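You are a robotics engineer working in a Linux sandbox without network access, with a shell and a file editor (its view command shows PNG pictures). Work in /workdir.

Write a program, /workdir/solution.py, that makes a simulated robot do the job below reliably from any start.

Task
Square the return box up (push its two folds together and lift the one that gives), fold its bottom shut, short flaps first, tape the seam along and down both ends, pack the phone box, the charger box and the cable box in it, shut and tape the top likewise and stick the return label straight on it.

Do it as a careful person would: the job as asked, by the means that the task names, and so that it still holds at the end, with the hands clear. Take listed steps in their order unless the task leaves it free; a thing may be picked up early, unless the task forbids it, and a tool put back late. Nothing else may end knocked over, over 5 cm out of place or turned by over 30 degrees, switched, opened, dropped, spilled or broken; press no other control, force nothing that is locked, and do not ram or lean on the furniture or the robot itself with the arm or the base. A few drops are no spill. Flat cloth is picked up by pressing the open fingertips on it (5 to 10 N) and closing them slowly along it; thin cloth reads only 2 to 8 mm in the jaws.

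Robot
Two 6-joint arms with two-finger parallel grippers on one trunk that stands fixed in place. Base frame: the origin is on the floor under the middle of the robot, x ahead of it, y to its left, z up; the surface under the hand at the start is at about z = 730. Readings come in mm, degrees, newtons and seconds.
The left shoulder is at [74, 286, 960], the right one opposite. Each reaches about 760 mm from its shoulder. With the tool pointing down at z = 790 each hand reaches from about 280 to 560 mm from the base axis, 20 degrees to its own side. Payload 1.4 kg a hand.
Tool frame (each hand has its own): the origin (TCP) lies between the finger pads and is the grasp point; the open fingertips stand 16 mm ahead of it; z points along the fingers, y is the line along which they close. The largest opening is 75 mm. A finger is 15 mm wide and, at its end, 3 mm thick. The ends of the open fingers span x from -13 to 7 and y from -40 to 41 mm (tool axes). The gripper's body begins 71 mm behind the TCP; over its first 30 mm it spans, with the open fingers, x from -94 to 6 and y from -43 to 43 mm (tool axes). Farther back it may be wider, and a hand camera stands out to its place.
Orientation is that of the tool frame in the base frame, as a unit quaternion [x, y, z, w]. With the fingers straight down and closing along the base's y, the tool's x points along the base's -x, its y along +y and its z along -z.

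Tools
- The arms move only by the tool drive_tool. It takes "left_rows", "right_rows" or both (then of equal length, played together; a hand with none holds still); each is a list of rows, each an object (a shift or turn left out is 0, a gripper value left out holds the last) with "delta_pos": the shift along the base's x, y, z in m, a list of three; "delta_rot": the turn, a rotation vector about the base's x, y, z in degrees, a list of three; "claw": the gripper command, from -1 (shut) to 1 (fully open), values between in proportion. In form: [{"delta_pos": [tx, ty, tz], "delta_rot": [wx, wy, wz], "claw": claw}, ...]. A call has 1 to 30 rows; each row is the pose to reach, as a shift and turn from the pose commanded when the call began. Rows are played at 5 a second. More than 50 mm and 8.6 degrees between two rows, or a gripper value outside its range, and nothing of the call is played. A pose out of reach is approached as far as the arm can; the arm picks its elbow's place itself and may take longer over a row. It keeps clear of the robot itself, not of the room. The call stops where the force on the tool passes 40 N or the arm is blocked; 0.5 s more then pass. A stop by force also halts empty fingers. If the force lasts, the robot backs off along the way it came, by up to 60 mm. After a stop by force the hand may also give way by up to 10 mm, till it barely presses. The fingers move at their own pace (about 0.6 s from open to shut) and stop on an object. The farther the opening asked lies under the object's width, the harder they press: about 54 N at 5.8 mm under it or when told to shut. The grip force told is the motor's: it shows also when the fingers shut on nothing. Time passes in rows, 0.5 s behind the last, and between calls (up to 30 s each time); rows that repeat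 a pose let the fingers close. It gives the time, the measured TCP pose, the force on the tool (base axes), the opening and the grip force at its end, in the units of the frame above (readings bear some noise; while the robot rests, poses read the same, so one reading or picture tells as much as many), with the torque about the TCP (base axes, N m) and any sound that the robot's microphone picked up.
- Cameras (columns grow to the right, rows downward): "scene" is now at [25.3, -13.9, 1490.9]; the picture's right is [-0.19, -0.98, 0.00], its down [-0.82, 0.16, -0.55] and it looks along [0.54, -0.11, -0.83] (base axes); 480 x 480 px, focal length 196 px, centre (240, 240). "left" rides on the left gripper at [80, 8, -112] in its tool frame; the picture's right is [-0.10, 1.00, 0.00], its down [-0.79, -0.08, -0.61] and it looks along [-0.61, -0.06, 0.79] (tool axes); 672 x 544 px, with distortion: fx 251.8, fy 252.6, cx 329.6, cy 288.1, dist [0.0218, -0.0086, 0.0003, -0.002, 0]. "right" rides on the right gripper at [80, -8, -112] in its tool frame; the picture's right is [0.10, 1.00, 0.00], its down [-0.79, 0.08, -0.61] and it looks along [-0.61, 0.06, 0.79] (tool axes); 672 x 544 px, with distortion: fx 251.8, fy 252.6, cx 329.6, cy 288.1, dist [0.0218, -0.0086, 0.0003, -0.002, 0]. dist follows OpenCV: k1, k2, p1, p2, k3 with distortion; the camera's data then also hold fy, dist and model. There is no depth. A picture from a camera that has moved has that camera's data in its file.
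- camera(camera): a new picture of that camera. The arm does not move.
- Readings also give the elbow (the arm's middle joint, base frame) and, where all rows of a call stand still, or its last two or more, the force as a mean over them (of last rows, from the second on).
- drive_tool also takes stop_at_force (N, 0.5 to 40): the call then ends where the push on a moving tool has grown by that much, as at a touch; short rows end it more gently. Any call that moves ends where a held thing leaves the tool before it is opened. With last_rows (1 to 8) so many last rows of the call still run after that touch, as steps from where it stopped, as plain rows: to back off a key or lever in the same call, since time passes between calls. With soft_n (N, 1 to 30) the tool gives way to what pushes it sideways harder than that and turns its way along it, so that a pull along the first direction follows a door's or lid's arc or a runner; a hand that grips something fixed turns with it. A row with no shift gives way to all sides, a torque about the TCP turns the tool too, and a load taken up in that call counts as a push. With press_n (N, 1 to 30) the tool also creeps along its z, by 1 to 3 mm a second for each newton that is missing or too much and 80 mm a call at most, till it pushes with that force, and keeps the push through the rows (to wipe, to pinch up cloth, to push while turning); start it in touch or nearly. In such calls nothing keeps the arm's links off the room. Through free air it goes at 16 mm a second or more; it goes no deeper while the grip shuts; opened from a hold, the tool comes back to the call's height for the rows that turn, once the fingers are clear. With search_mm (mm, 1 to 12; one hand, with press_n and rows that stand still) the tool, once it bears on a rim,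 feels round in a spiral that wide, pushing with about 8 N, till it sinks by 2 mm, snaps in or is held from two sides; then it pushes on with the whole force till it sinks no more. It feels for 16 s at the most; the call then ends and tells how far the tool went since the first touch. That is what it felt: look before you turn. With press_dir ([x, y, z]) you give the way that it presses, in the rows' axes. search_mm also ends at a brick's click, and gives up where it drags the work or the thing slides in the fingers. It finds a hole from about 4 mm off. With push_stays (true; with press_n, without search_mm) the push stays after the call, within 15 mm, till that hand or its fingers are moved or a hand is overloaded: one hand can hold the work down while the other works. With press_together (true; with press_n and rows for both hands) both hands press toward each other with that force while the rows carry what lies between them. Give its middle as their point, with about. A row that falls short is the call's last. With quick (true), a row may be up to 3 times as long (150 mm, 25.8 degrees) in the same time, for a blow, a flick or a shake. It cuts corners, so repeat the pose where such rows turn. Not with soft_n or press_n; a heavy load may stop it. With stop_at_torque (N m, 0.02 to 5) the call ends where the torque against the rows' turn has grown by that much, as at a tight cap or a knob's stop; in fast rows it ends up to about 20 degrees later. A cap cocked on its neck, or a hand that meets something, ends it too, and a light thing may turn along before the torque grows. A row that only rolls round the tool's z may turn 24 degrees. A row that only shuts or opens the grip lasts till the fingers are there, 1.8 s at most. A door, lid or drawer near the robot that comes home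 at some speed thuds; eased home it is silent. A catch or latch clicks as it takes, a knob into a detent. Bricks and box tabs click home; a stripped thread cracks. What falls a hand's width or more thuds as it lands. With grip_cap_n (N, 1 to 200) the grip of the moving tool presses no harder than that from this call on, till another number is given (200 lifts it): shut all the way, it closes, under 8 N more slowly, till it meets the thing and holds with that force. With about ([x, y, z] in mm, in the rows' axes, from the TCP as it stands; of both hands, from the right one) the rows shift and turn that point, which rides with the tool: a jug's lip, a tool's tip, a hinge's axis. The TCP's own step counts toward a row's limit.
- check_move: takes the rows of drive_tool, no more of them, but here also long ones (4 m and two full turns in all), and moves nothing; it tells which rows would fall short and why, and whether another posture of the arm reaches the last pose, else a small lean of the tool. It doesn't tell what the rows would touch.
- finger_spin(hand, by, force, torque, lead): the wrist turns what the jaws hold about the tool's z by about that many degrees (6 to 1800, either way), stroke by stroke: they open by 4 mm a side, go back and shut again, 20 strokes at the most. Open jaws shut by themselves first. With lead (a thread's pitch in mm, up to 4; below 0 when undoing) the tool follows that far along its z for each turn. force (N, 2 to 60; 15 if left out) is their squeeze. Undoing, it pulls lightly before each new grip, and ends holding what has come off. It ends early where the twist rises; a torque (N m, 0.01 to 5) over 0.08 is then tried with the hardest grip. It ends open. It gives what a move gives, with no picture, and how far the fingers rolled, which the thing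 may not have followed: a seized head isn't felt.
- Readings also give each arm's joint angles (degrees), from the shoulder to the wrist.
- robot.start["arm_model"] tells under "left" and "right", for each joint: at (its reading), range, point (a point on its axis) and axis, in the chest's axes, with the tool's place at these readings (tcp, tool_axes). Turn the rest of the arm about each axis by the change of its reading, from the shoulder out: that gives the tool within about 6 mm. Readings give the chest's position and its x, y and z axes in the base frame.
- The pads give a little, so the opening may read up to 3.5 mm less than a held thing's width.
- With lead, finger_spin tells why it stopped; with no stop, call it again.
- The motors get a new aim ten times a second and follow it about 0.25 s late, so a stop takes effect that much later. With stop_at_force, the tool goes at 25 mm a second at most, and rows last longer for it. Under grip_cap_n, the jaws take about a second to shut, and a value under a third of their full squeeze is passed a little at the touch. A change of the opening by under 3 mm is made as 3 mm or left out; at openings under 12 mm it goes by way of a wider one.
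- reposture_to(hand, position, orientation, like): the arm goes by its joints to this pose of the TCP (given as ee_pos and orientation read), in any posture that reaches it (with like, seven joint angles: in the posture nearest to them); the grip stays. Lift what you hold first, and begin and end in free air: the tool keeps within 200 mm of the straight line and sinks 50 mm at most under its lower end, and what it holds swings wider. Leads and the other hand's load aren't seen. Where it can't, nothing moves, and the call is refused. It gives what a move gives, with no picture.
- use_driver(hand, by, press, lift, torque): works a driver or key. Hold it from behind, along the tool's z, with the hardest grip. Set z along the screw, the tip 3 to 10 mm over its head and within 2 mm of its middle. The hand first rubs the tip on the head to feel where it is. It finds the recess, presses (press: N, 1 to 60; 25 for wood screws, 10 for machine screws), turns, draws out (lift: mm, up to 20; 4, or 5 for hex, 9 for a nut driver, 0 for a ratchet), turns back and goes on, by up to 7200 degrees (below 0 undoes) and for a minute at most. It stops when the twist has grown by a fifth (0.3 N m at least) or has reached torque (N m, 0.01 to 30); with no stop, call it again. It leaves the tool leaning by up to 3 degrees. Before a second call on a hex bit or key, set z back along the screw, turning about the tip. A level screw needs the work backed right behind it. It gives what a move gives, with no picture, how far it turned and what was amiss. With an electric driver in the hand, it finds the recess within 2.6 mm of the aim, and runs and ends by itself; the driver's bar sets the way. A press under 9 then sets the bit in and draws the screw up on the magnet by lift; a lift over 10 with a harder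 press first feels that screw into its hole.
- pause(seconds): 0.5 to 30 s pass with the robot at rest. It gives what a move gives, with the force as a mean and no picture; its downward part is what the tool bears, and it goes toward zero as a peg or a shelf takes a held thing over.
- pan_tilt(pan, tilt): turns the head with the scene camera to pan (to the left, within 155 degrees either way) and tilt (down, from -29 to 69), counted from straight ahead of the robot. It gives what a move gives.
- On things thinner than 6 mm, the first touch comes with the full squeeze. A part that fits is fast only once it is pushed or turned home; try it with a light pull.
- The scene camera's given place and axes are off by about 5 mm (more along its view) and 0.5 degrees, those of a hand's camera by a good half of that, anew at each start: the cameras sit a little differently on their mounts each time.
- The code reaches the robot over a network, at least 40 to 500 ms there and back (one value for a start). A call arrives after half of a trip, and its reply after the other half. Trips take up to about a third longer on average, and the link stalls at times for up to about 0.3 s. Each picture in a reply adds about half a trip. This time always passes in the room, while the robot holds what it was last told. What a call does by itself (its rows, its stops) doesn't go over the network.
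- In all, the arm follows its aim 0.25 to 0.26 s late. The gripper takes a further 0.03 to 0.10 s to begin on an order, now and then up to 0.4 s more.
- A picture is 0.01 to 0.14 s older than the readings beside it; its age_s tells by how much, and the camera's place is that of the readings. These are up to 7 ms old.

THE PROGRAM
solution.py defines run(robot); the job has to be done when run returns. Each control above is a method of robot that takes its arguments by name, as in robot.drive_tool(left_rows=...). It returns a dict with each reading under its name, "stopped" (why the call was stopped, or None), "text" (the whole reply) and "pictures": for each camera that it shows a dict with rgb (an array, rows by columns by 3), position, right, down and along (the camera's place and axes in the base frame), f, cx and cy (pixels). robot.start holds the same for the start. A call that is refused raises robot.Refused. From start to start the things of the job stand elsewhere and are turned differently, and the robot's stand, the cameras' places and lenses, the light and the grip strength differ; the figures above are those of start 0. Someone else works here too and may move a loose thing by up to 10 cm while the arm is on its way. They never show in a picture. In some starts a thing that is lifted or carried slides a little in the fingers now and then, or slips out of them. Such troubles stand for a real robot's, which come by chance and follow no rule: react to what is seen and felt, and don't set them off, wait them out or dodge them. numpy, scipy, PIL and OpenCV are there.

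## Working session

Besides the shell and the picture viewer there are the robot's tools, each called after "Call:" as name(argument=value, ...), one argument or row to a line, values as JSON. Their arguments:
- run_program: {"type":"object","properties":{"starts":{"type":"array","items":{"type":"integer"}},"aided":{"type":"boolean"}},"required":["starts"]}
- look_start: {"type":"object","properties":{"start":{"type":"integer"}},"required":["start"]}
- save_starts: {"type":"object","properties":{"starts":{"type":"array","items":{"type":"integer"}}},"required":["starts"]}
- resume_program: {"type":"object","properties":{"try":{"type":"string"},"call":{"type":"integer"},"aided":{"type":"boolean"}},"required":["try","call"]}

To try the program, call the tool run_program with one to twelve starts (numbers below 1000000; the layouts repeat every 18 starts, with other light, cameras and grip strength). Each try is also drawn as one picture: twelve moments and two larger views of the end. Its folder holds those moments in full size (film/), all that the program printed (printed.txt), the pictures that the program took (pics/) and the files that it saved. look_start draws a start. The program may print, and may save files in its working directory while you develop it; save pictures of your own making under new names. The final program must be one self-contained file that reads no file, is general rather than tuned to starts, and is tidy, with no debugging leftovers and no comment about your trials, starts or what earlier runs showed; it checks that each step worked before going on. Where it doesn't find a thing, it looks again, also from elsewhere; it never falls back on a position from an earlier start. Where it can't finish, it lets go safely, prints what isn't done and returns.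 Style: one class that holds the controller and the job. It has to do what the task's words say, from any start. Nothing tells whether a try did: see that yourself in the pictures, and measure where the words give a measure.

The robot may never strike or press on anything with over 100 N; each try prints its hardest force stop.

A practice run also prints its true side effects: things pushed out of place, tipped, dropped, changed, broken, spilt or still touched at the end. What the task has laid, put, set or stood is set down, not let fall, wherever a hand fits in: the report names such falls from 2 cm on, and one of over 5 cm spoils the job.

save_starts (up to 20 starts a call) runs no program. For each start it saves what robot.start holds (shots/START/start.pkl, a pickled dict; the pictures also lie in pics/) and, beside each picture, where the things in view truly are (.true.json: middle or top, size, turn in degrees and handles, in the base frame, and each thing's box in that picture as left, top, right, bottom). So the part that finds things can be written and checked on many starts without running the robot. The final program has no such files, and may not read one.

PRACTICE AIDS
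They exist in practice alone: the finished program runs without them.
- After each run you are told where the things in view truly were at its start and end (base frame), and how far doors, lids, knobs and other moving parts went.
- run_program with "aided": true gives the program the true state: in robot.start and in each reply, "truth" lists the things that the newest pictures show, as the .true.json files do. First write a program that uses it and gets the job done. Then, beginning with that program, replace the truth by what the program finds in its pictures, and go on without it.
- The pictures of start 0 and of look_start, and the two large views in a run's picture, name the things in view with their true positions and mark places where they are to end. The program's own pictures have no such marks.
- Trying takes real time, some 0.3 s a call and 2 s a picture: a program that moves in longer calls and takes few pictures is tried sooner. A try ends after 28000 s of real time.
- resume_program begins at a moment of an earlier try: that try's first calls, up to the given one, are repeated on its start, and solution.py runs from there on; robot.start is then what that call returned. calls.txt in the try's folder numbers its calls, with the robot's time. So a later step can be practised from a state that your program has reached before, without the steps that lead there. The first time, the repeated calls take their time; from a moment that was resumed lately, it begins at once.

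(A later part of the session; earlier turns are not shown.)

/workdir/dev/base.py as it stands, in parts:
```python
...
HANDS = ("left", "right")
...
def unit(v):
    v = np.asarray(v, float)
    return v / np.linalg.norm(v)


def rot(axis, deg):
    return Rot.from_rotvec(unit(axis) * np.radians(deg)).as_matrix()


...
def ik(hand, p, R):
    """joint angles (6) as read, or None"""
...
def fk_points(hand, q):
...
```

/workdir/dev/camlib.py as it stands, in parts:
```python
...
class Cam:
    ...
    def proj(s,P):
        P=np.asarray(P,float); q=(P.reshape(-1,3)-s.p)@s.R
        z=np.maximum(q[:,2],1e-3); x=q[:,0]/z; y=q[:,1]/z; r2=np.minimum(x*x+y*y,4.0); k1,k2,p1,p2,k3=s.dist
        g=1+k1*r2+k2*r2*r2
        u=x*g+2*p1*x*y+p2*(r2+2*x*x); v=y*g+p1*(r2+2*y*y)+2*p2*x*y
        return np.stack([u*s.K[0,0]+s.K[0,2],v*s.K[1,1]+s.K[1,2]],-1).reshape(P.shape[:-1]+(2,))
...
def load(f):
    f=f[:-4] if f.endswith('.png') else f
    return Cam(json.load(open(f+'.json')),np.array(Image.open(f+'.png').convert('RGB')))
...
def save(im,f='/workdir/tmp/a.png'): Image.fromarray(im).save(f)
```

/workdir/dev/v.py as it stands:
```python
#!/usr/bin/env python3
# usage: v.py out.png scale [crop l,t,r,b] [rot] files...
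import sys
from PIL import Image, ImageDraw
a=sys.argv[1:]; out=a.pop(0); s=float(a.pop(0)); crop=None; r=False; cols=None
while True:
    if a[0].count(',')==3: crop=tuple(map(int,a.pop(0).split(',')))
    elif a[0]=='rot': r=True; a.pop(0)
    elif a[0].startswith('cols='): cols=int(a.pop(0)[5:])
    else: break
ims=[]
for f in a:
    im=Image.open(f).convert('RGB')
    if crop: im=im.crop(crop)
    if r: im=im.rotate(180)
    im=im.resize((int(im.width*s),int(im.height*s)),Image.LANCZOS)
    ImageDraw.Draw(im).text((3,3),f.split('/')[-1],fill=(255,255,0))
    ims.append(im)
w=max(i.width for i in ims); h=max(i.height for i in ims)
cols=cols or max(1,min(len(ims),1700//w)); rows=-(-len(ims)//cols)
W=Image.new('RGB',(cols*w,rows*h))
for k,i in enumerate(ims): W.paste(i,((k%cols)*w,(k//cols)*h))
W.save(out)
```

Call:
run_program(
  starts=[6,7],
  aided=true,
)

```text
start 6: the program ran to its end; ended at 166 s after 137 calls; force stops 0; side effects: none; picture: runs/005_start6/film.png
truly, at the start (base frame, mm): return box middle [415.0, -201.0, 732.0], turned -94.0 degrees; phone box middle [638.0, 191.0, 745.0], turned -12.0 degrees; return box inside top [376.0, -199.0, 804.0], turned -94.0 degrees; charger box middle [382.0, 44.0, 747.0], turned 104.0 degrees; cable box middle [536.0, -25.0, 743.0], turned -6.0 degrees; return label middle [661.0, 28.0, 805.0], turned -90.0 degrees; return box left bottom flap middle [340.0, -171.0, 738.0], turned to 0.0 degrees (shut 90.0, open 0.0); return box front bottom flap middle [334.0, -196.0, 732.0], turned to 0.0 degrees (shut 90.0, open 0.0); return box left wall middle [417.0, -176.0, 738.0], turned to 2.0 degrees (shut 90.0, open 0.0); return box back bottom flap middle [325.0, -336.0, 741.0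], turned to 0.0 degrees (shut 90.0, open 0.0); return box back wall middle [406.0, -341.0, 741.0], turned to 178.0 degrees (shut 90.0, open 0.0); return box left top flap middle [494.0, -181.0, 738.0], turned to 0.0 degrees (shut 90.0, open 0.0); return box front top flap middle [496.0, -206.0, 732.0], turned to 0.0 degrees (shut 90.0, open 0.0); return box back top flap middle [488.0, -346.0, 741.0], turned to 0.0 degrees (shut 90.0, open 0.0)
truly, at the end (base frame, mm): return box middle [415.0, -201.0, 732.0], turned -94.0 degrees; phone box middle [638.0, 191.0, 745.0], turned -12.0 degrees; return box inside top [376.0, -199.0, 804.0], turned -94.0 degrees; charger box middle [382.0, 44.0, 747.0], turned 104.0 degrees; cable box middle [536.0, -25.0, 743.0], turned -6.0 degrees; return label middle [661.0, 28.0, 805.0], turned -90.0 degrees; return box back bottom flap middle [325.0, -336.0, 741.0], turned to 0.0 degrees (shut 90.0, open 0.0); return box back wall middle [406.0, -341.0, 741.0], turned to 178.0 degrees (shut 90.0, open 0.0); return box back top flap middle [488.0, -346.0, 741.0], turned to 0.0 degrees (shut 90.0, open 0.0); red tape gun middle [536.0, -565.0, 759.0], turned 26.0 degrees; return box front bottom flap middle [334.0, -196.0, 732.0], turned to 0.0 degrees (shut 90.0, open 0.0); return box left bottom flap middle [340.0, -171.0, 738.0], turned to 0.0 degrees (shut 90.0, open 0.0); return box left wall middle [417.0, -176.0, 738.0], turned to 2.0 degrees (shut 90.0, open 0.0); return box front top flap middle [496.0, -206.0, 732.0], turned to 0.0 degrees (shut 90.0, open 0.0); return box left top flap middle [494.0, -181.0, 738.0], turned to 0.0 degrees (shut 90.0, open 0.0)
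truly, parts that move: return box left bottom flap turns from 90 (shut) to 0 (open) degrees: 0 at the start, 0 to 0 on the way, 0 at the end; return box front bottom flap turns from 90 (shut) to 0 (open) degrees: 0 at the start, 0 to 0 on the way, 0 at the end; return box left wall turns from 90 (shut) to 0 (open) degrees: 2 at the start, 2 to 2 on the way, 2 at the end; return box back bottom flap turns from 90 (shut) to 0 (open) degrees: 0 at the start, 0 to 0 on the way, 0 at the end; return box back wall turns from 90 (shut) to 0 (open) degrees: 178 at the start, 178 to 178 on the way, 178 at the end; return box left top flap turns from 90 (shut) to 0 (open) degrees: 0 at the start, 0 to 0 on the way, 0 at the end; return box front top flap turns from 90 (shut) to 0 (open) degrees: 0 at the start, 0 to 0 on the way, 0 at the end; return box back top flap turns from 90 (shut) to 0 (open) degrees: 0 at the start, 0 to 0 on the way, 0 at the end
.0, 191.0, 745.0], 'size': [138.0, 58.0, 30.0], 'yaw': -12.0, 'tilt': 0, 'foot_top_z': [730.0, 760.0]}, {'name': 'return box inside', 'top': [376.0, -199.0, 804.0], 'size': [178.0, 128.0], 'yaw': -94.0}, {'name': 'charger box', 'centre': [382.0, 44.0, 747.0], 'size': [70.0, 50.0, 34.0], 'yaw': 104.0, 'tilt': 0, 'foot_top_z': [730.0, 764.0]}, {'name': 'cable box', 'centre': [536.0, -25.0, 743.0], 'size': [85.0, 46.0, 26.0], 'yaw': -6.0, 'tilt': 0, 'foot_top_z': [730.0, 756.0]}, {'name': 'return label', 'centre': [661.0, 28.0, 805.0], 'size': [76.0, 114.0, 0.0], 'yaw': -90.0, 'tilt': 0, 'foot_top_z': [804.0, 806.0]}, {'name': 'return box left bottom flap', 'centre': [340.0, -171.0, 738.0], 'handles': [[311.0, -192.0, 739.0]], 'moves': 'turns', 'axis': [-0.06, -1.0, 0.03], 'pivot': [375.0, -173.0, 738.0], 'now': 0.0, 'shut_open':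 [90.0, 0.0]}, {'name': 'return box left wall', 'centre': [417.0, -176.0, 738.0], 'moves': 'turns', 'axis': [-1.0, 0.06, 0.0], 'pivot': [412.0, -246.0, 739.0], 'now': 2.0, 'shut_open': [90.0, 0.0]}, {'name': 'return box front bottom flap', 'centre': [334.0, -196.0, 732.0], 'handles': [[309.0, -164.0, 732.0]], 'moves': 'turns', 'axis': [0.06, 1.0, 0.0], 'pivot': [370.0, -198.0, 732.0], 'now': 0.0, 'shut_open': [90.0, 0.0]}, {'name': 'return box left top flap', 'centre': [494.0, -181.0, 738.0], 'handles': [[521.0, -183.0, 738.0]], 'moves': 'turns', 'axis': [0.06, 1.0, -0.03], 'pivot': [458.0, -179.0, 738.0], 'now': 0.0, 'shut_open': [90.0, 0.0]}, {'name': 'return box front top flap', 'centre': [496.0, -206.0, 732.0], 'handles': [[524.0, -208.0, 732.0]], 'moves': 'turns', 'axis': [-0.06, -1.0, 0.0], 'pivot': [461.0, -204.0, 732.0], 'now': 0.0, 'shut_open': [90.0, 0.0]}, {'name': 'return box back bottom flap', 'centre': [325.0, -336.0, 741.0], 'handles': [[296.0, -364.0, 741.0]], 'moves': 'turns', 'axis': [-0.06, -1.0, 0.0], 'pivot': [361.0, -338.0, 741.0], 'now': 0.0, 'shut_open': [90.0, 0.0]}, {'name': 'return box back wall', 'centre': [406.0, -341.0, 741.0], 'moves': 'turns', 'axis': [-1.0, 0.06, 0.0], 'pivot': [400.0, -435.0, 739.0], 'now': 178.0, 'shut_open': [90.0, 0.0]}, {'name': 'return box back top flap', 'centre': [488.0, -346.0, 741.0], 'handles': [[515.0, -348.0, 741.0]], 'moves': 'turns', 'axis': [0.06, 1.0, 0.0], 'pivot': [452.0, -344.0, 741.0], 'now': 0.0, 'shut_open': [90.0, 0.0]}, {'name': 'label feeder', 'centre': [687.0, 28.0, 767.0], 'size': [120.0, 118.0, 75.0], 'yaw': -90.0, 'tilt': 0, 'foot_top_z': [730.0, 805.0]}]

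start 7: the program ran to its end; ended at 148 s after 137 calls; force stops 0; side effects: none; picture: runs/005_start7/film.png
truly, at the start (base frame, mm): return box middle [505.0, -211.0, 732.0], turned -106.0 degrees; phone box middle [645.0, 193.0, 745.0], turned 156.0 degrees; return box inside top [467.0, -199.0, 803.0], turned -106.0 degrees; charger box middle [359.0, 53.0, 747.0], turned -37.0 degrees; cable box middle [525.0, 16.0, 743.0], turned -146.0 degrees; return label middle [647.0, 22.0, 805.0], turned -92.0 degrees; return box front bottom flap middle [427.0, -188.0, 732.0], turned to 0.0 degrees (shut 90.0, open 0.0); return box left bottom flap middle [438.0, -165.0, 738.0], turned to 0.0 degrees (shut 90.0, open 0.0); return box back bottom flap middle [388.0, -322.0, 741.0], turned to 0.0 degrees (shut 90.0, open 0.0); return box left wall middle [512.0, -187.0, 738.0], turned to 2.0 degrees (shut 90.0, open 0.0); return box back wall middle [466.0, -345.0, 741.0], turned to 178.0 degrees (shut 90.0, open 0.0); return box left top flap middle [587.0, -209.0, 738.0], turned to 0.0 degrees (shut 90.0, open 0.0); return box front top flap middle [583.0, -234.0, 732.0], turned to 0.0 degrees (shut 90.0, open 0.0); return box back top flap middle [544.0, -368.0, 741.0], turned to 0.0 degrees (shut 90.0, open 0.0); label feeder middle [673.0, 21.0, 767.0], turned -92.0 degrees
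truly, at the end (base frame, mm): return box middle [505.0, -211.0, 732.0], turned -106.0 degrees; phone box middle [645.0, 193.0, 745.0], turned 156.0 degrees; return box inside top [467.0, -199.0, 803.0], turned -106.0 degrees; charger box middle [359.0, 53.0, 747.0], turned -37.0 degrees; cable box middle [525.0, 16.0, 743.0], turned -146.0 degrees; return label middle [647.0, 22.0, 805.0], turned -92.0 degrees; return box right bottom flap middle [384.0, -347.0, 734.0], turned to -0.0 degrees (shut 90.0, open 0.0); return box back bottom flap middle [388.0, -322.0, 741.0], turned to 0.0 degrees (shut 90.0, open 0.0); return box back wall middle [466.0, -345.0, 741.0], turned to 178.0 degrees (shut 90.0, open 0.0); red tape gun middle [504.0, -579.0, 759.0], turned -5.0 degrees; return box back top flap middle [544.0, -368.0, 741.0], turned to 0.0 degrees (shut 90.0, open 0.0); return box front bottom flap middle [427.0, -188.0, 732.0], turned to 0.0 degrees (shut 90.0, open 0.0); return box left bottom flap middle [438.0, -165.0, 738.0], turned to 0.0 degrees (shut 90.0, open 0.0); return box left wall middle [512.0, -187.0, 738.0], turned to 2.0 degrees (shut 90.0, open 0.0); return box front top flap middle [583.0, -234.0, 732.0], turned to 0.0 degrees (shut 90.0, open 0.0)
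truly, parts that move: return box front bottom flap turns from 90 (shut) to 0 (open) degrees: 0 at the start, 0 to 0 on the way, 0 at the end; return box left bottom flap turns from 90 (shut) to 0 (open) degrees: 0 at the start, 0 to 0 on the way, 0 at the end; return box back bottom flap turns from 90 (shut) to 0 (open) degrees: 0 at the start, 0 to 0 on the way, 0 at the end; return box left wall turns from 90 (shut) to 0 (open) degrees: 2 at the start, 2 to 2 on the way, 2 at the end; return box back wall turns from 90 (shut) to 0 (open) degrees: 178 at the start, 178 to 178 on the way, 178 at the end; return box left top flap turns from 90 (shut) to 0 (open) degrees: 0 at the start, 0 to 0 on the way, 0 at the end; return box front top flap turns from 90 (shut) to 0 (open) degrees: 0 at the start, 0 to 0 on the way, 0 at the end; return box back top flap turns from 90 (shut) to 0 (open) degrees: 0 at the start, 0 to 0 on the way, 0 at the end
9.0, 53.0, 747.0], 'size': [70.0, 50.0, 34.0], 'yaw': -37.0, 'tilt': 0, 'foot_top_z': [730.0, 764.0]}, {'name': 'cable box', 'centre': [525.0, 16.0, 743.0], 'size': [85.0, 46.0, 26.0], 'yaw': -146.0, 'tilt': 0, 'foot_top_z': [730.0, 756.0]}, {'name': 'return label', 'centre': [647.0, 22.0, 805.0], 'size': [76.0, 114.0, 0.0], 'yaw': -92.0, 'tilt': 0, 'foot_top_z': [804.0, 806.0]}, {'name': 'return box left bottom flap', 'centre': [438.0, -165.0, 738.0], 'handles': [[406.0, -178.0, 739.0]], 'moves': 'turns', 'axis': [-0.28, -0.96, 0.03], 'pivot': [472.0, -175.0, 738.0], 'now': 0.0, 'shut_open': [90.0, 0.0]}, {'name': 'return box front bottom flap', 'centre': [427.0, -188.0, 732.0], 'handles': [[410.0, -150.0, 732.0]], 'moves': 'turns', 'axis': [0.28, 0.96, 0.0], 'pivot': [462.0, -198.0, 732.0], 'now': 0.0, 'shut_open': [90.0, 0.0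]}, {'name': 'return box left wall', 'centre': [512.0, -187.0, 738.0], 'moves': 'turns', 'axis': [-0.96, 0.28, 0.0], 'pivot': [493.0, -254.0, 739.0], 'now': 2.0, 'shut_open': [90.0, 0.0]}, {'name': 'return box back bottom flap', 'centre': [388.0, -322.0, 741.0], 'handles': [[353.0, -343.0, 741.0]], 'moves': 'turns', 'axis': [-0.28, -0.96, 0.0], 'pivot': [422.0, -332.0, 741.0], 'now': 0.0, 'shut_open': [90.0, 0.0]}, {'name': 'return box left top flap', 'centre': [587.0, -209.0, 738.0], 'handles': [[613.0, -216.0, 738.0]], 'moves': 'turns', 'axis': [0.28, 0.96, -0.03], 'pivot': [552.0, -198.0, 738.0], 'now': 0.0, 'shut_open': [90.0, 0.0]}, {'name': 'return box right bottom flap', 'centre': [384.0, -347.0, 734.0], 'handles': [[364.0, -318.0, 733.0]], 'moves': 'turns', 'axis': [0.28, 0.96, -0.03], 'pivot': [418.0, -357.0, 734.0], 'now': -0.0, 'shut_open': [90.0, 0.0]}, {'name': 'return box front top flap', 'centre': [583.0, -234.0, 732.0], 'handles': [[609.0, -242.0, 732.0]], 'moves': 'turns', 'axis': [-0.28, -0.96, 0.0], 'pivot': [549.0, -224.0, 732.0], 'now': 0.0, 'shut_open': [90.0, 0.0]}, {'name': 'label feeder', 'centre': [673.0, 21.0, 767.0], 'size': [120.0, 118.0, 75.0], 'yaw': -92.0, 'tilt': 0, 'foot_top_z': [730.0, 805.0]}, {'name': 'return box back wall', 'centre': [466.0, -345.0, 741.0], 'moves': 'turns', 'axis': [-0.96, 0.28, 0.0], 'pivot': [439.0, -436.0, 739.0], 'now': 178.0, 'shut_open': [90.0, 0.0]}, {'name': 'return box back top flap', 'centre': [544.0, -368.0, 741.0], 'handles': [[570.0, -376.0, 741.0]], 'moves': 'turns', 'axis': [0.28, 0.96, 0.0], 'pivot': [509.0, -358.0, 741.0], 'now': 0.0, 'shut_open': [90.0, 0.0]}]
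```

```bash
cd /workdir; ls runs runs/005*; cat runs/005*/printed.txt | cut -c1-1500
```

```text
runs:
002_start6
003_start6
004_start4
005_start6
005_start7

runs/005_start6:
calls.txt
film
film.png
log.pkl
pics
printed.txt
solution.py

runs/005_start7:
calls.txt
film
film.png
log.pkl
pics
printed.txt
solution.py
[{'name': 'return box', 'centre': [415.0, -201.0, 732.0], 'size': [190.0, 91.0, 4.0], 'yaw': -94.0, 'tilt': 0, 'foot_top_z': [730.0, 734.0]}, {'name': 'phone box', 'centre': [638.0, 191.0, 745.0], 'size': [138.0, 58.0, 30.0], 'yaw': -12.0, 'tilt': 0, 'foot_top_z': [730.0, 760.0]}, {'name': 'return box inside', 'top': [376.0, -199.0, 804.0], 'size': [178.0, 128.0], 'yaw': -94.0}]
[{'name': 'return box', 'centre': [415.0, -201.0, 732.0], 'size': [190.0, 91.0, 4.0], 'yaw': -94.0, 'tilt': 0, 'foot_top_z': [730.0, 734.0]}, {'name': 'phone box', 'centre': [638.0, 191.0, 745.0], 'size': [138.0, 58.0, 30.0], 'yaw': -12.0, 'tilt': 0, 'foot_top_z': [730.0, 760.0]}, {'name': 'return box inside', 'top': [376.0, -199.0, 804.0], 'size': [178.0, 128.0], 'yaw': -94.0}, {'name': 'charger box', 'centre': [382.0, 44.0, 747.0], 'size': [70.0, 50.0, 34.0], 'yaw': 104.0, 'tilt': 0, 'foot_top_z': [730.0, 764.0]}, {'name': 'cable box', 'centre': [536.0, -25.0, 743.0], 'size': [85.0, 46.0, 26.0], 'yaw': -6.0, 'tilt': 0, 'foot_top_z': [730.0, 756.0]}, {'name': 'return label', 'centre': [661.0, 28.0, 805.0], 'size': [76.0, 114.0, 0.0], 'yaw': -90.0, 'tilt': 0, 'foot_top_z': [804.0, 806.0]}, {'name': 'return box left bottom flap', 'centre': [340.0, -171.0, 738.0], 'handles': [[311.0, -192.0, 739.0]], 'moves': 'turns', 'axis': [-0.06, -1.0, 0.03], 'pivot': [375.0, -173.0, 738.0], 'now': 0.0, 'shut_open': [90.0, 0.0]}, {'name': 'return box left wall', 'centre': [417.0, -176.0, 738.0], 'moves':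 'turns', 'axis': [-1.0, 0.06, 0.0], 'pivot': [412.0, -246.0, 739.0], 'now': 2.0, 'shut_open': [90.0, 0.0]}, {'name': 'return box front bottom flap', 'centre': [334.0, -196.0, 732.0], 'handles': [[309.0, -164.0, 732.0]], 'moves': 'turns', 'axis': [0.06, 1.0, 0.0], 'pivot': [370.0, -198.0, 732.0], 'now': 0.0, 'shut_open': [90.0, 0.0]}, {'name': 'return box left top flap', 'centre': [494.0, -1
[{'name': 'return box', 'centre': [505.0, -211.0, 732.0], 'size': [190.0, 91.0, 4.0], 'yaw': -106.0, 'tilt': 0, 'foot_top_z': [730.0, 734.0]}, {'name': 'phone box', 'centre': [645.0, 193.0, 745.0], 'size': [138.0, 58.0, 30.0], 'yaw': 156.0, 'tilt': 0, 'foot_top_z': [730.0, 760.0]}, {'name': 'return box inside', 'top': [467.0, -199.0, 803.0], 'size': [178.0, 128.0], 'yaw': -106.0}]
[{'name': 'return box', 'centre': [505.0, -211.0, 732.0], 'size': [190.0, 91.0, 4.0], 'yaw': -106.0, 'tilt': 0, 'foot_top_z': [730.0, 734.0]}, {'name': 'phone box', 'centre': [645.0, 193.0, 745.0], 'size': [138.0, 58.0, 30.0], 'yaw': 156.0, 'tilt': 0, 'foot_top_z': [730.0, 760.0]}, {'name': 'return box inside', 'top': [467.0, -199.0, 803.0], 'size': [178.0, 128.0], 'yaw': -106.0}, {'name': 'charger box', 'centre': [359.0, 53.0, 747.0], 'size': [70.0, 50.0, 34.0], 'yaw': -37.0, 'tilt': 0, 'foot_top_z': [730.0, 764.0]}, {'name': 'cable box', 'centre': [525.0, 16.0, 743.0], 'size': [85.0, 46.0, 26.0], 'yaw': -146.0, 'tilt': 0, 'foot_top_z': [730.0, 756.0]}, {'name': 'return label', 'centre': [647.0, 22.0, 805.0], 'size': [76.0, 114.0, 0.0], 'yaw': -92.0, 'tilt': 0, 'foot_top_z': [804.0, 806.0]}, {'name': 'return box left bottom flap', 'centre': [438.0, -165.0, 738.0], 'handles': [[406.0, -178.0, 739.0]], 'moves': 'turns', 'axis': [-0.28, -0.96, 0.03], 'pivot': [472.0, -175.0, 738.0], 'now': 0.0, 'shut_open': [90.0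, 0.0]}, {'name': 'return box front bottom flap', 'centre': [427.0, -188.0, 732.0], 'handles': [[410.0, -150.0, 732.0]], 'moves': 'turns', 'axis': [0.28, 0.96, 0.0], 'pivot': [462.0, -198.0, 732.0], 'now': 0.0, 'shut_open': [90.0, 0.0]}, {'name': 'return box left wall', 'centre': [512.0, -187.0, 738.0], 'moves': 'turns', 'axis': [-0.96, 0.28, 0.0], 'pivot': [493.0, -254.0, 739.0], 'now': 2.0, 'shut_open': [90.0, 0.0]}, {'name': 'return box back bottom flap', 'centre': [
```

```bash
cd /workdir; P=runs/005_start6/pics; dev/v.py tmp/b.png 0.42 rot $(ls $P/*.png | grep -v 000_ | grep -v scene | awk 'NR%2==0')
```

```text
(no output)
```

View /workdir/tmp/b.png

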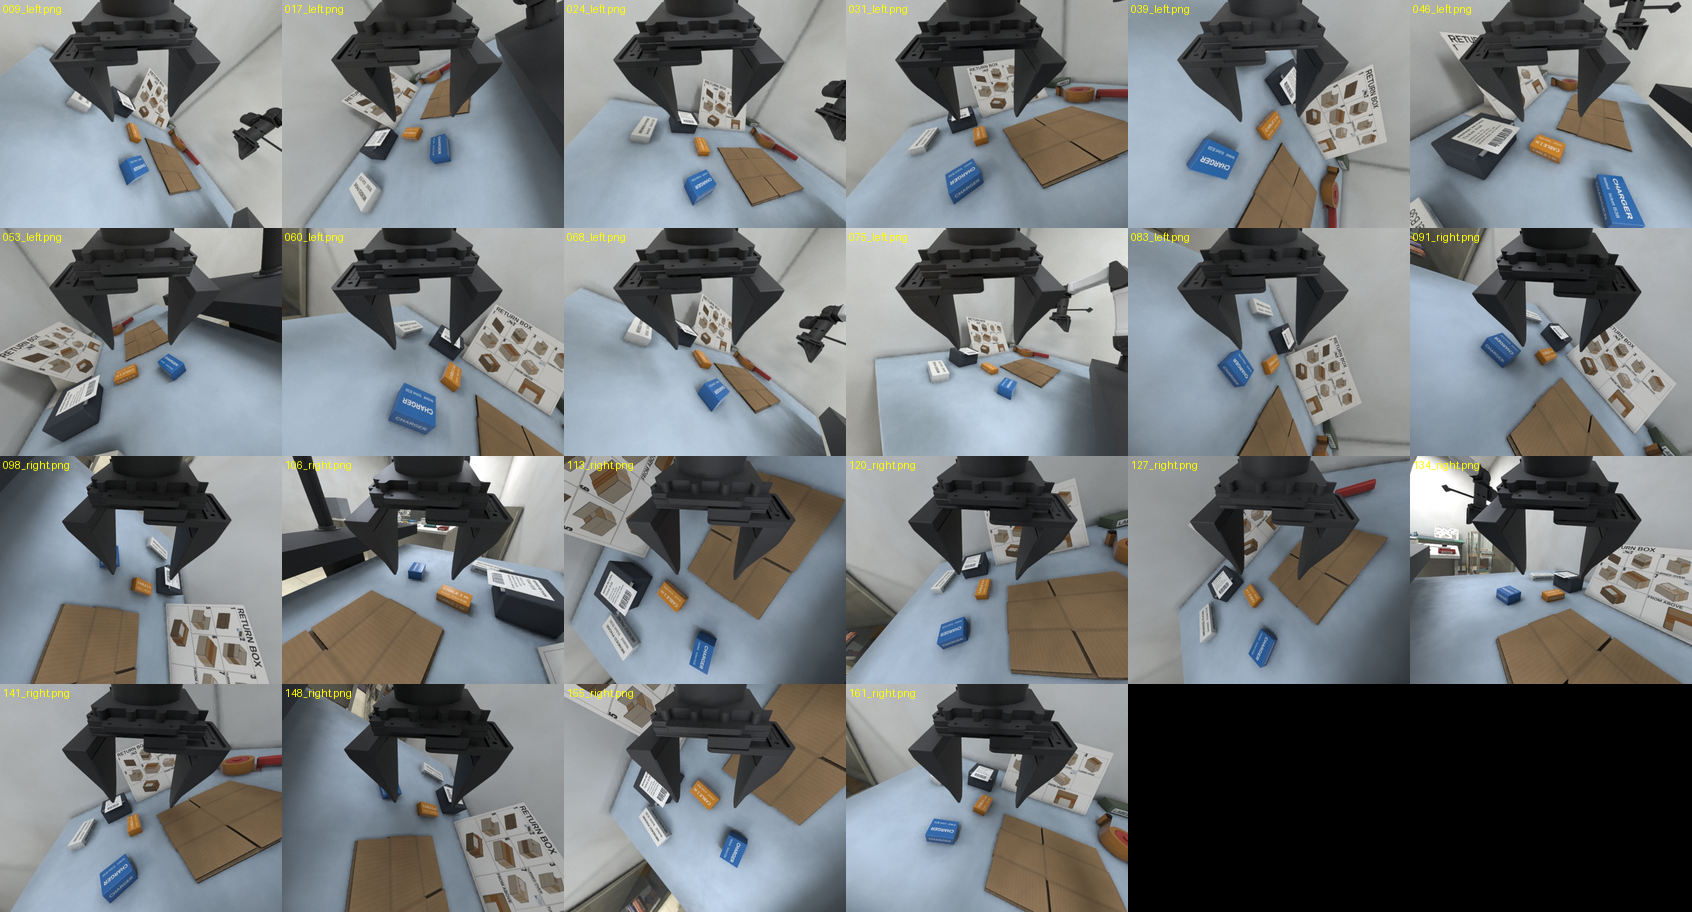

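```bash
cd /workdir/dev; cat > edgefit.py <<'EOF'
from camlib import *
import copy, pickle
from scipy.ndimage import map_coordinates
GRIP=np.array([(262,245),(272,245),(272,385),(392,385),(392,250),(408,250),(500,340),(560,390),(470,544),(200,544),(112,390),(170,330)])
def gmask():
    m=np.zeros((544,672),np.uint8); cv2.fillPoly(m,[GRIP],1); return cv2.dilate(m,np.ones((15,15)))>0
GM=gmask()
def cuboid_edges(c,size,yaw,eye):
    R=rot(Z,yaw); h=np.array(size)/2; E=[]
    vis=lambda a,s:(R[:,a]*s)@(eye-(c+R[:,a]*s*h[a]))>0
    for a in range(3):
        b,d=(a+1)%3,(a+2)%3
        for sb in(-1,1):
            for sd in(-1,1):
                if vis(b,sb)!=vis(d,sd):
                    m=c+R[:,b]*sb*h[b]+R[:,d]*sd*h[d]; E.append((m-R[:,a]*h[a],m+R[:,a]*h[a]))
    return E
def samples(E,step=6):
    P=[];D=[]
    for a,b in E:
        L=np.linalg.norm(b-a); n=max(2,int(L/step))
        for t in (np.arange(n)+.5)/n*.86+.07: P.append(a+(b-a)*t); D.append((b-a)/L)
    return np.array(P),np.array(D)
def grads(rgb,s=1.0):
    f=np.sqrt(rgb.astype(np.float32)+8); f=cv2.GaussianBlur(f,(0,0),s)
    g=f.mean(2,keepdims=True); f=g+2.0*(f-g)
    return cv2.Sobel(f,-1,1,0)/8,cv2.Sobel(f,-1,0,1)/8
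def resp(G,uv,n):
    u=uv[...,0].astype(np.float32); v=uv[...,1].astype(np.float32)
    gx=cv2.remap(G[0],u,v,cv2.INTER_LINEAR); gy=cv2.remap(G[1],u,v,cv2.INTER_LINEAR)
    return np.linalg.norm(gx*n[:,None,0:1]+gy*n[:,None,1:2],axis=-1)
def moved(cam,x):
    c=copy.copy(cam); c.R=Rot.from_rotvec(np.radians(x[:3])).as_matrix()@cam.R; c.p=cam.p+x[3:6]; return c
def normals(c,P,D):
    uv=c.proj(P); t=c.proj(P+D)-uv; t/=np.linalg.norm(t,axis=1,keepdims=True)+1e-9
    ok=(uv[:,0]>5)&(uv[:,0]<666)&(uv[:,1]>5)&(uv[:,1]<538)&((P-c.p)@c.R[:,2]>30)
    ok[ok]=~GM[uv[ok,1].astype(int),uv[ok,0].astype(int)]
    return uv,np.c_[-t[:,1],t[:,0]],ok
def fitcam(cam,P,D,x0=None):
    G=grads(cam.rgb); G2=grads(cam.rgb,2.5); x=np.zeros(6) if x0 is None else x0.copy()
    if x0 is None:
        uv,n,ok=normals(cam,P,D); a=np.arange(-7,7.1,.7)
        C=[cam.R@[i,j,k] for i in a for j in a for k in(-4,-2,0,2,4)]
        Q=P[ok][::2]
        U=np.stack([moved(cam,np.r_[w,0,0,0]).proj(Q) for w in C],1)
        x[:3]=C[np.minimum(resp(G2,U,n[ok][::2]),.5).sum(0).argmax()]
    for rng in(12,9,6,4,3,2.5,2.5):
        c=moved(cam,x); uv,n,ok=normals(c,P,D); s=np.arange(-rng,rng+.01,.25)
        r=resp(G,uv[:,None]+n[:,None]*s[None,:,None],n); k=(r*np.exp(-.5*(s/rng)**2)).argmax(1); d=s[k]; ok&=r.max(1)>.15
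        J=np.stack([((moved(cam,x+e*1e-2).proj(P)-uv)*n).sum(1)/1e-2 for e in np.eye(6)],1)
        dx=np.zeros(6); pr=np.diag([.01]*3+[.003]*3)
        for it in range(8):
            w=ok/(1+((d-J@dx)/(rng/4))**2)**2
            H=J.T@(J*w[:,None])+pr; dx=np.linalg.solve(H,J.T@(w*d)-pr@x)
        x=x+dx
    return x,ok.sum(),(np.abs(d-J@dx)[ok]<1).mean(),np.sqrt(np.diag(np.linalg.inv(H))),H
def scene_edges(T,eye):
    E=[]
    for n in('phone box','charger box','cable box','return label'):
        t=T[n]; sz=np.array(t['size']); sz[2]=max(sz[2],.2); E+=cuboid_edges(np.array(t['centre']),sz,t['yaw'],eye)
    t=T['return box front bottom flap']; a=np.array(T['return box left wall']['centre']); b=np.array(T['return box back wall']['centre'])
    u=b-a; u[2]=0; u=unit(u); v=np.cross(Z,u); c=a+u*95; c[2]=735.5
    E+=cuboid_edges(c,[330,231,9],np.degrees(np.arctan2(u[1],u[0])),eye)
    return E
if __name__=='__main__':
    out={}
    for s in(6,7):
        log,sc,tr=pickle.load(open(f'/workdir/runs/005_start{s}/log.pkl','rb')); T={t['name']:t for l in log for t in l['truth']}
        ims=[]; out[s]=[]
        for l in log:
            cam=Cam(l['pic']); P,D=samples(scene_edges(T,cam.p)); x,n,inl,sd,H=fitcam(cam,P,D)
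            h=l['h']; p=np.array(l['now'][h+'_ee_pos']); R=Rot.from_quat(l['now'][h+'_orientation']).as_matrix()
            c=moved(cam,x); dp=c.p+c.R@cam.R.T@(p-cam.p)-p
            q=np.delete(l['now'][h+'_joint angles'],2)
            print(s,h[0],q.round(0),'rot tool',(R.T@x[:3]).round(1),'dTCP',dp.round(0),n,round(inl,2))
            out[s].append(dict(h=h,q=q,p=p,R=R,x=x,dp=dp,inl=inl,H=H,cam=(cam.p,cam.R),cmd=l['cmd'],F=l['now'][h+'_contact_force']))
            im=cam.rgb.copy()
            for u in c.proj(P): cv2.circle(im,(int(round(u[0])),int(round(u[1]))),1,(255,0,0),-1)
            ims.append(im[:400])
        save(np.vstack([np.hstack(ims[0:2]),np.hstack(ims[24:26])]),f'/workdir/tmp/fit{s}.png')
    pickle.dump(out,open('/workdir/tmp/camfit.pkl','wb'))
EOF
python3 edgefit.py | awk 'NR<=12 || (NR>22 && NR<=32) || (NR>44&&NR<=50) || (NR>66&&NR<=72)'
```

```text
6 l [-18.  30. 100.  58.  31. -41.] rot tool [-1.4  1.8 -1. ] dTCP [-1. -8. -2.] 388 0.91
6 l [ -8.  12. 117.  42.  36. -17.] rot tool [-1.8  1.5 -1.2] dTCP [ 1. -7. -4.] 365 0.84
6 l [ 64.  33.  68.  73. 122. -22.] rot tool [-0.9  1.7  0.6] dTCP [ 5. -2.  0.] 301 0.9
6 l [ 55.  -9. 127.  33. 111. -20.] rot tool [-0.9  1.4  0.5] dTCP [ 3.  1. -1.] 329 0.91
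6 l [  6. -31. 137.  36.  62. -55.] rot tool [-0.2  2.4 -0.7] dTCP [ 2. -5. -5.] 383 0.89
6 l [ 15. -13. 121.  38.  64.   8.] rot tool [-2.1  1.  -0.7] dTCP [ 4. -3. -4.] 400 0.8
6 l [ 20. -22. 143.  18.  74.  25.] rot tool [-2.4  0.6 -0.6] dTCP [ 8. -2. -3.] 381 0.82
6 l [ 61.  23.  92.  47. 118.  42.] rot tool [-2.2 -1.9  1.2] dTCP [-4.  3. -2.] 326 0.76
6 l [  7.  32.  61.  75.  63. -94.] rot tool [ 1.4  2.  -0.7] dTCP [-2. -3. -5.] 348 1.0
6 l [ 8. 35. 99. 27. 40. 53.] rot tool [-2.5 -1.1 -1.4] dTCP [ 4. -6. -4.] 242 0.82
6 l [-11.  23. 114.  34.  32.  30.] rot tool [-2.5 -0.1 -1.1] dTCP [ 3. -8. -3.] 301 0.88
6 l [ 26.  58.  31.  76.  70. -39.] rot tool [-0.5  3.  -0.8] dTCP [ 1. -5. -5.] 317 0.89
6 r [   3.   22.   83.   58.   54. -107.] rot tool [-2.2 -0.1  3.5] dTCP [-0. -0. -5.] 304 0.84
6 r [ 64.  26. 101.  47. 136.  25.] rot tool [ 1.3  1.3 -0.2] dTCP [  9. -13.   0.] 269 0.81
6 r [ 32.  -0. 130.  19.  99. -52.] rot tool [-2.   1.9  0.7] dTCP [ 5. -5. -4.] 208 0.77
6 r [ 63.  18. 104.  44. 135. -24.] rot tool [-0.1  2.6 -0.8] dTCP [ 4. -6.  5.] 225 0.82
6 r [ 66.  20. 106.  42. 138.  -9.] rot tool [ 0.7  2.7 -0.7] dTCP [ 4. -7.  6.] 254 0.87
6 r [ 15.  47.  58.  76.  64. -98.] rot tool [-2.2  0.2  3. ] dTCP [ 1. -5. -2.] 297 0.78Traceback (most recent call last):
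  File "/workdir/dev/edgefit.py", line 78, in <module>
    for u in c.proj(P): cv2.circle(im,(int(round(u[0])),int(round(u[1]))),1,(255,0,0),-1)
                        ~~~~~~~~~~^^^^^^^^^^^^^^^^^^^^^^^^^^^^^^^^^^^^^^^^^^^^^^^^^^^^^^^
cv2.error: OpenCV(4.12.0) :-1: error: (-5:Bad argument) in function 'circle'
> Overload resolution failed:
>  - Can't parse 'center'. Sequence item with index 0 has a wrong type
>  - Can't parse 'center'. Sequence item with index 0 has a wrong type
```

View /workdir/tmp/fit6.png

```text
The path /workdir/tmp/fit6.png does not exist. Please provide a valid path.
```

```bash
cd /workdir/dev; sed -i 's/for u in c.proj(P): cv2/for u in np.clip(c.proj(P),-5,999): cv2/' edgefit.py; python3 edgefit.py > ../tmp/fit.txt; cat > errmodel.py <<'EOF'
from edgefit import *
from scipy.optimize import least_squares
out=pickle.load(open('/workdir/tmp/camfit.pkl','rb'))
def jac(h,q):
    s=1 if h=='left' else -1
    sh,el,w5,w,tcp,R=fk_points(h,q); az=np.radians(-s*q[0]); e=np.array([np.cos(az),np.sin(az),0]); n=np.cross(Z,e)
    a6=unit(np.cross(n,w-w5))*(-s)
    ax=[-s*Z,n,n,n,a6,-s*R[:,2]]; pt=[np.array([60,300*s,960.]),sh,el,w5,w,w]
    return np.array(ax),np.array(pt),(sh,el,w5,w,tcp,R)
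def torques(h,q,m=(1.0,0.9,0.4,0.9)):
    ax,pt,(sh,el,w5,w,tcp,R)=jac(h,q)
    C=[((sh+el)/2,1),((el+w5)/2,2),((w5+w)/2,3),(w+70*R[:,2],5)]
    t=np.zeros(6)
    for (c,last),mm in zip(C,m):
        for j in range(last+1): t[j]+=ax[j]@np.cross(c-pt[j],-9.81*mm*Z)/1000
    return t
if __name__=='__main__':
  for s in out:
    for h in HANDS:
        L=[o for o in out[s] if o['h']==h and o['inl']>.7]
        for name in('offs','offs+mount','offs+mount+flex'):
            A=[];B=[];W=[]
            for o in L:
                q=ik(h,o['p'],o['R']); ax,pt,_=jac(h,q); cp=o['cam'][0]
                J=np.vstack([ax.T,np.cross(ax,cp-pt).T*np.pi/180])
                M=np.zeros((6,6)); M[:3,:3]=o['R']; M[3:,3:]=o['R']
                t=torques(h,q)
                a=[J]
                if 'mount' in name: a.append(M)
                if 'flex' in name: a.append((J*t)[:,1:5])
                A.append(np.hstack(a)); B.append(o['x'])
            A=np.array(A);B=np.array(B); w=np.array([1/.2]*3+[1/1.5]*3)
            pr=np.r_[[1/3]*6,[1/.4]*3,[1/3]*3,[1/2]*4][:A.shape[2]]
            x=np.linalg.lstsq(np.vstack([(A*w[None,:,None]).reshape(-1,A.shape[2]),np.diag(pr)]),np.r_[(B*w).ravel(),np.zeros(len(pr))],rcond=None)[0]
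            r=B-A@x
            print(s,h,len(L),name,x.round(2),'rms',np.sqrt((r**2).mean(0)).round(2))
EOF
python3 errmodel.py
```

```text
6 left 22 offs [ 0.98  1.17 -1.16  1.09  2.32  0.89] rms [0.34 0.64 0.3  3.75 4.64 3.51]
6 left 22 offs+mount [ 0.8   0.66 -1.51  2.13  2.33  0.68  0.04 -0.26  0.02  0.04 -1.17  6.64] rms [0.32 0.57 0.27 3.57 2.38 3.08]
6 left 22 offs+mount+flex [ 0.84 -0.14 -1.67  1.9   2.4   0.74  0.15 -0.27  0.01  0.07 -0.84  7.47  0.1   0.03  1.09  0.22] rms [0.26 0.47 0.28 3.72 2.26 3.19]
6 right 22 offs [-0.71  1.89 -2.24  3.15  0.55  0.77] rms [0.74 0.7  0.53 4.95 6.07 5.32]
6 right 22 offs+mount [-0.54  1.4  -2.29  3.73  0.63  0.92 -0.12 -0.09  0.1  -1.47 -3.4   4.46] rms [0.72 0.63 0.55 5.13 4.66 4.78]
6 right 22 offs+mount+flex [-0.51  1.97 -3.09  3.8   0.68  0.96 -0.15 -0.11  0.11 -1.5  -3.63  3.81 -0.07  0.18 -0.52 -0.47] rms [0.72 0.63 0.55 5.1  4.72 4.56]
7 left 22 offs [-0.86  0.79 -2.13  2.96 -1.07 -1.13] rms [0.35 0.54 0.23 2.84 3.62 3.23]
7 left 22 offs+mount [-0.78  0.91 -1.7   2.43 -1.43 -1.07 -0.57 -0.01 -0.   -1.57  0.53 -3.19] rms [0.26 0.44 0.24 2.34 2.73 3.32]
7 left 22 offs+mount+flex [-0.75  0.17 -1.74  2.33 -1.49 -1.03 -0.51 -0.04 -0.02 -1.63  0.85 -2.3   0.09  0.    0.81  0.82] rms [0.19 0.32 0.21 2.19 2.52 3.64]
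7 right 22 offs [-0.38 -0.22 -0.5   0.79 -0.41 -0.2 ] rms [0.38 0.35 0.23 2.46 2.67 2.61]
7 right 22 offs+mount [-0.33 -0.39  0.17  0.23 -0.46 -0.14  0.14  0.1  -0.02 -2.79 -0.12 -1.85] rms [0.39 0.29 0.21 1.79 2.31 2.45]
7 right 22 offs+mount+flex [-0.38 -1.4   0.45  0.14 -0.54 -0.18  0.22  0.12 -0.02 -2.76  0.14 -0.81  0.12 -0.07  0.84  0.9 ] rms [0.27 0.3  0.19 1.93 2.22 2.01]
```

View /workdir/tmp/fit6.png

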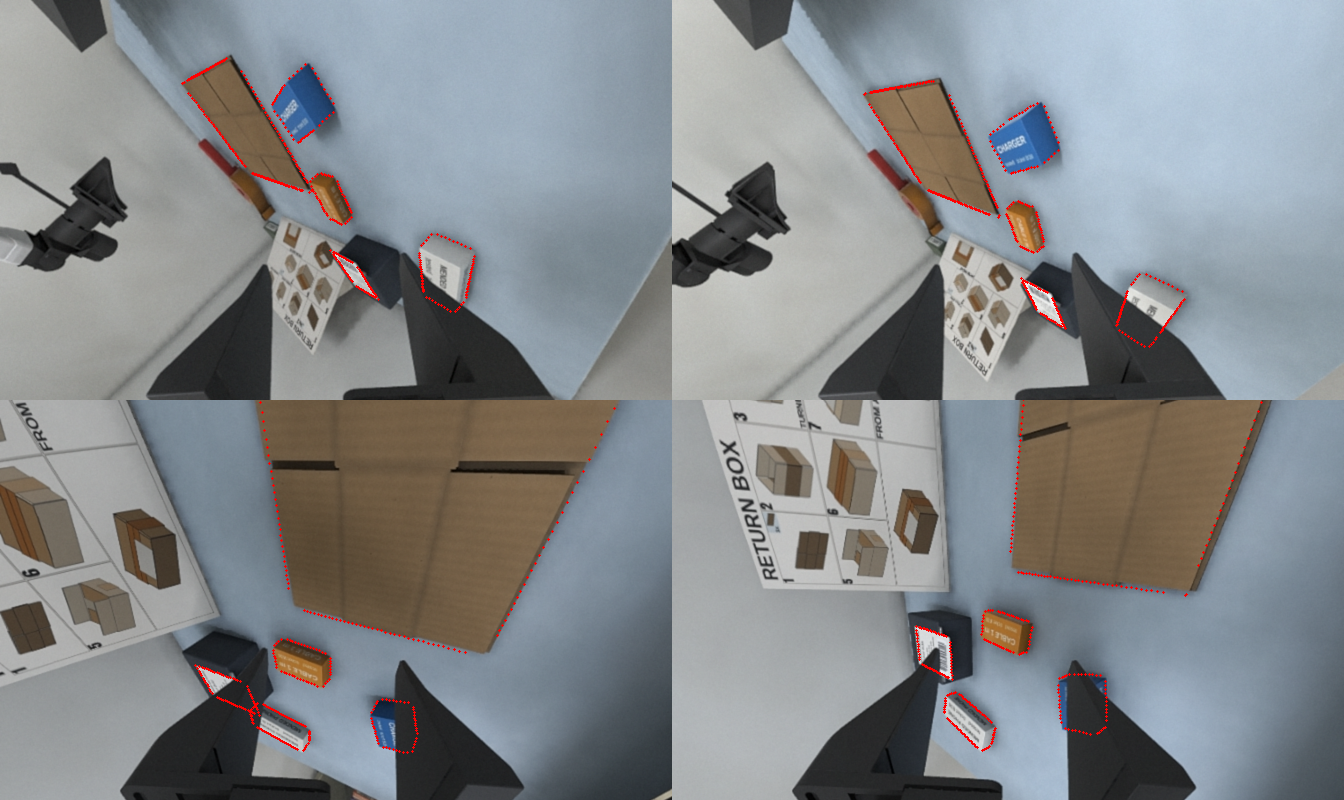

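```bash
cd /workdir/dev; python3 -c "
from errmodel import *
for s in (6,7):
  for h in HANDS:
    L=[o for o in out[s] if o['h']==h]; prev=None; E=[];S=[];T=[]
    for o in L:
        qc=ik(h,*o['cmd']); q=ik(h,o['p'],o['R'])
        if prev is not None:
            E.append(q-qc); S.append(np.sign(qc-prev)); T.append(torques(h,q))
            if s==7 and h=='right' and len(E)<12: print((q-qc).round(2),S[-1],np.array(o['F']), (o['p']-o['cmd'][0]).round(1))
        prev=qc
    E,S,T=map(np.array,(E,S,T))
    for j in range(6):
        A=np.c_[S[:,j],T[:,j],np.ones(len(E))]; x=np.linalg.lstsq(A,E[:,j],rcond=None)[0]
        print(s,h,j,x.round(3),'rms',(E[:,j]-A@x).std().round(2),end=' | ' if j%3<2 else '\n')
"
```

```text
6 left 0 [-0.09  0.    0.03] rms 0.1 | 6 left 1 [-0.36  0.03 -0.14] rms 0.21 | 6 left 2 [-0.32  0.19 -0.91] rms 0.2
6 left 3 [-0.22  0.06  0.06] rms 0.28 | 6 left 4 [-0.24  0.17  0.  ] rms 0.16 | 6 left 5 [-0.18  0.   -0.04] rms 0.16
6 right 0 [-0.07  0.    0.02] rms 0.14 | 6 right 1 [-0.39  0.   -0.04] rms 0.2 | 6 right 2 [-0.31 -0.1   0.6 ] rms 0.32
6 right 3 [-0.24 -0.1  -0.03] rms 0.27 | 6 right 4 [-0.2   0.08  0.  ] rms 0.09 | 6 right 5 [-0.23  0.    0.01] rms 0.23
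7 left 0 [-0.07  0.    0.05] rms 0.08 | 7 left 1 [-0.33 -0.03  0.15] rms 0.17 | 7 left 2 [-0.42  0.03 -0.14] rms 0.28
7 left 3 [-0.33 -0.22  0.09] rms 0.31 | 7 left 4 [-0.29  0.21  0.04] rms 0.15 | 7 left 5 [-0.2   0.    0.01] rms 0.14
[-0.18 -0.07 -0.3   0.25 -0.25 -0.13] [ 1.  1.  1. -1.  1.  1.] [0.8 0.6 0.9] [0.8 0.1 1.2]
[ 0.19  0.17 -0.01 -0.03  0.46  0.12] [-1. -1.  1. -1. -1. -1.] [0.2 0.3 0.9] [-0.1 -0.1 -0.5]
[-0.06 -0.24  0.26 -0.11 -0.3  -0.12] [ 1.  1. -1.  1.  1.  1.] [-0.2 -2.  -0.6] [-0.4 -0.6 -0.4]
[-0.24 -0.17 -0.46  0.49 -0.61 -0.07] [ 1.  1.  1. -1.  1.  1.] [ 0.1 -0.5  0.9] [0.5 0.3 1.5]
[-0.22 -0.69  0.77 -0.67  0.41  0.52] [-1.  1. -1.  1. -1. -1.] [-3.6 -1.2  0. ] [ 0.9 -2.9  1.8]
[ 0.14  0.53 -0.3   0.35  0.09 -0.09] [-1. -1.  1. -1. -1.  1.] [ 0.6  0.1 -0.7] [-0.2  0.8 -2.7]
[ 0.22 -0.18 -0.01  0.04 -0.15  0.14] [-1.  1. -1.  1.  1. -1.] [-2.5  1.1  0.2] [-0.3  1.8  1.6]
[ 0.16  0.34 -0.1   0.04 -0.2   0.07] [-1. -1.  1. -1.  1. -1.] [ 1.5  0.7 -0.3] [ 0.   1.6 -1.4]
[-0.04  0.33 -0.18  0.05 -0.25 -0.07] [ 1. -1.  1. -1.  1.  1.] [1.1 0.5 0. ] [ 0.3  0.6 -0.7]
[-0.06 -0.58  0.7  -0.26 -0.34 -0.14] [ 1.  1. -1.  1.  1.  1.] [-3.  -2.  -1.5] [-1.5 -0.7  1.2]
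[ 0.2   0.57 -0.51  0.43  0.32 -0.09] [-1. -1.  1. -1. -1.  1.] [ 1.5 -0.3  0.6] [ 0.6  0.5 -1.2]
7 right 0 [-0.09  0.    0.02] rms 0.11 | 7 right 1 [-0.34  0.01 -0.03] rms 0.19 | 7 right 2 [-0.28  0.24 -1.06] rms 0.25
7 right 3 [-0.19 -0.32  0.13] rms 0.25 | 7 right 4 [-0.27  0.14 -0.01] rms 0.11 | 7 right 5 [-0.17 -0.    0.01] rms 0.15
```

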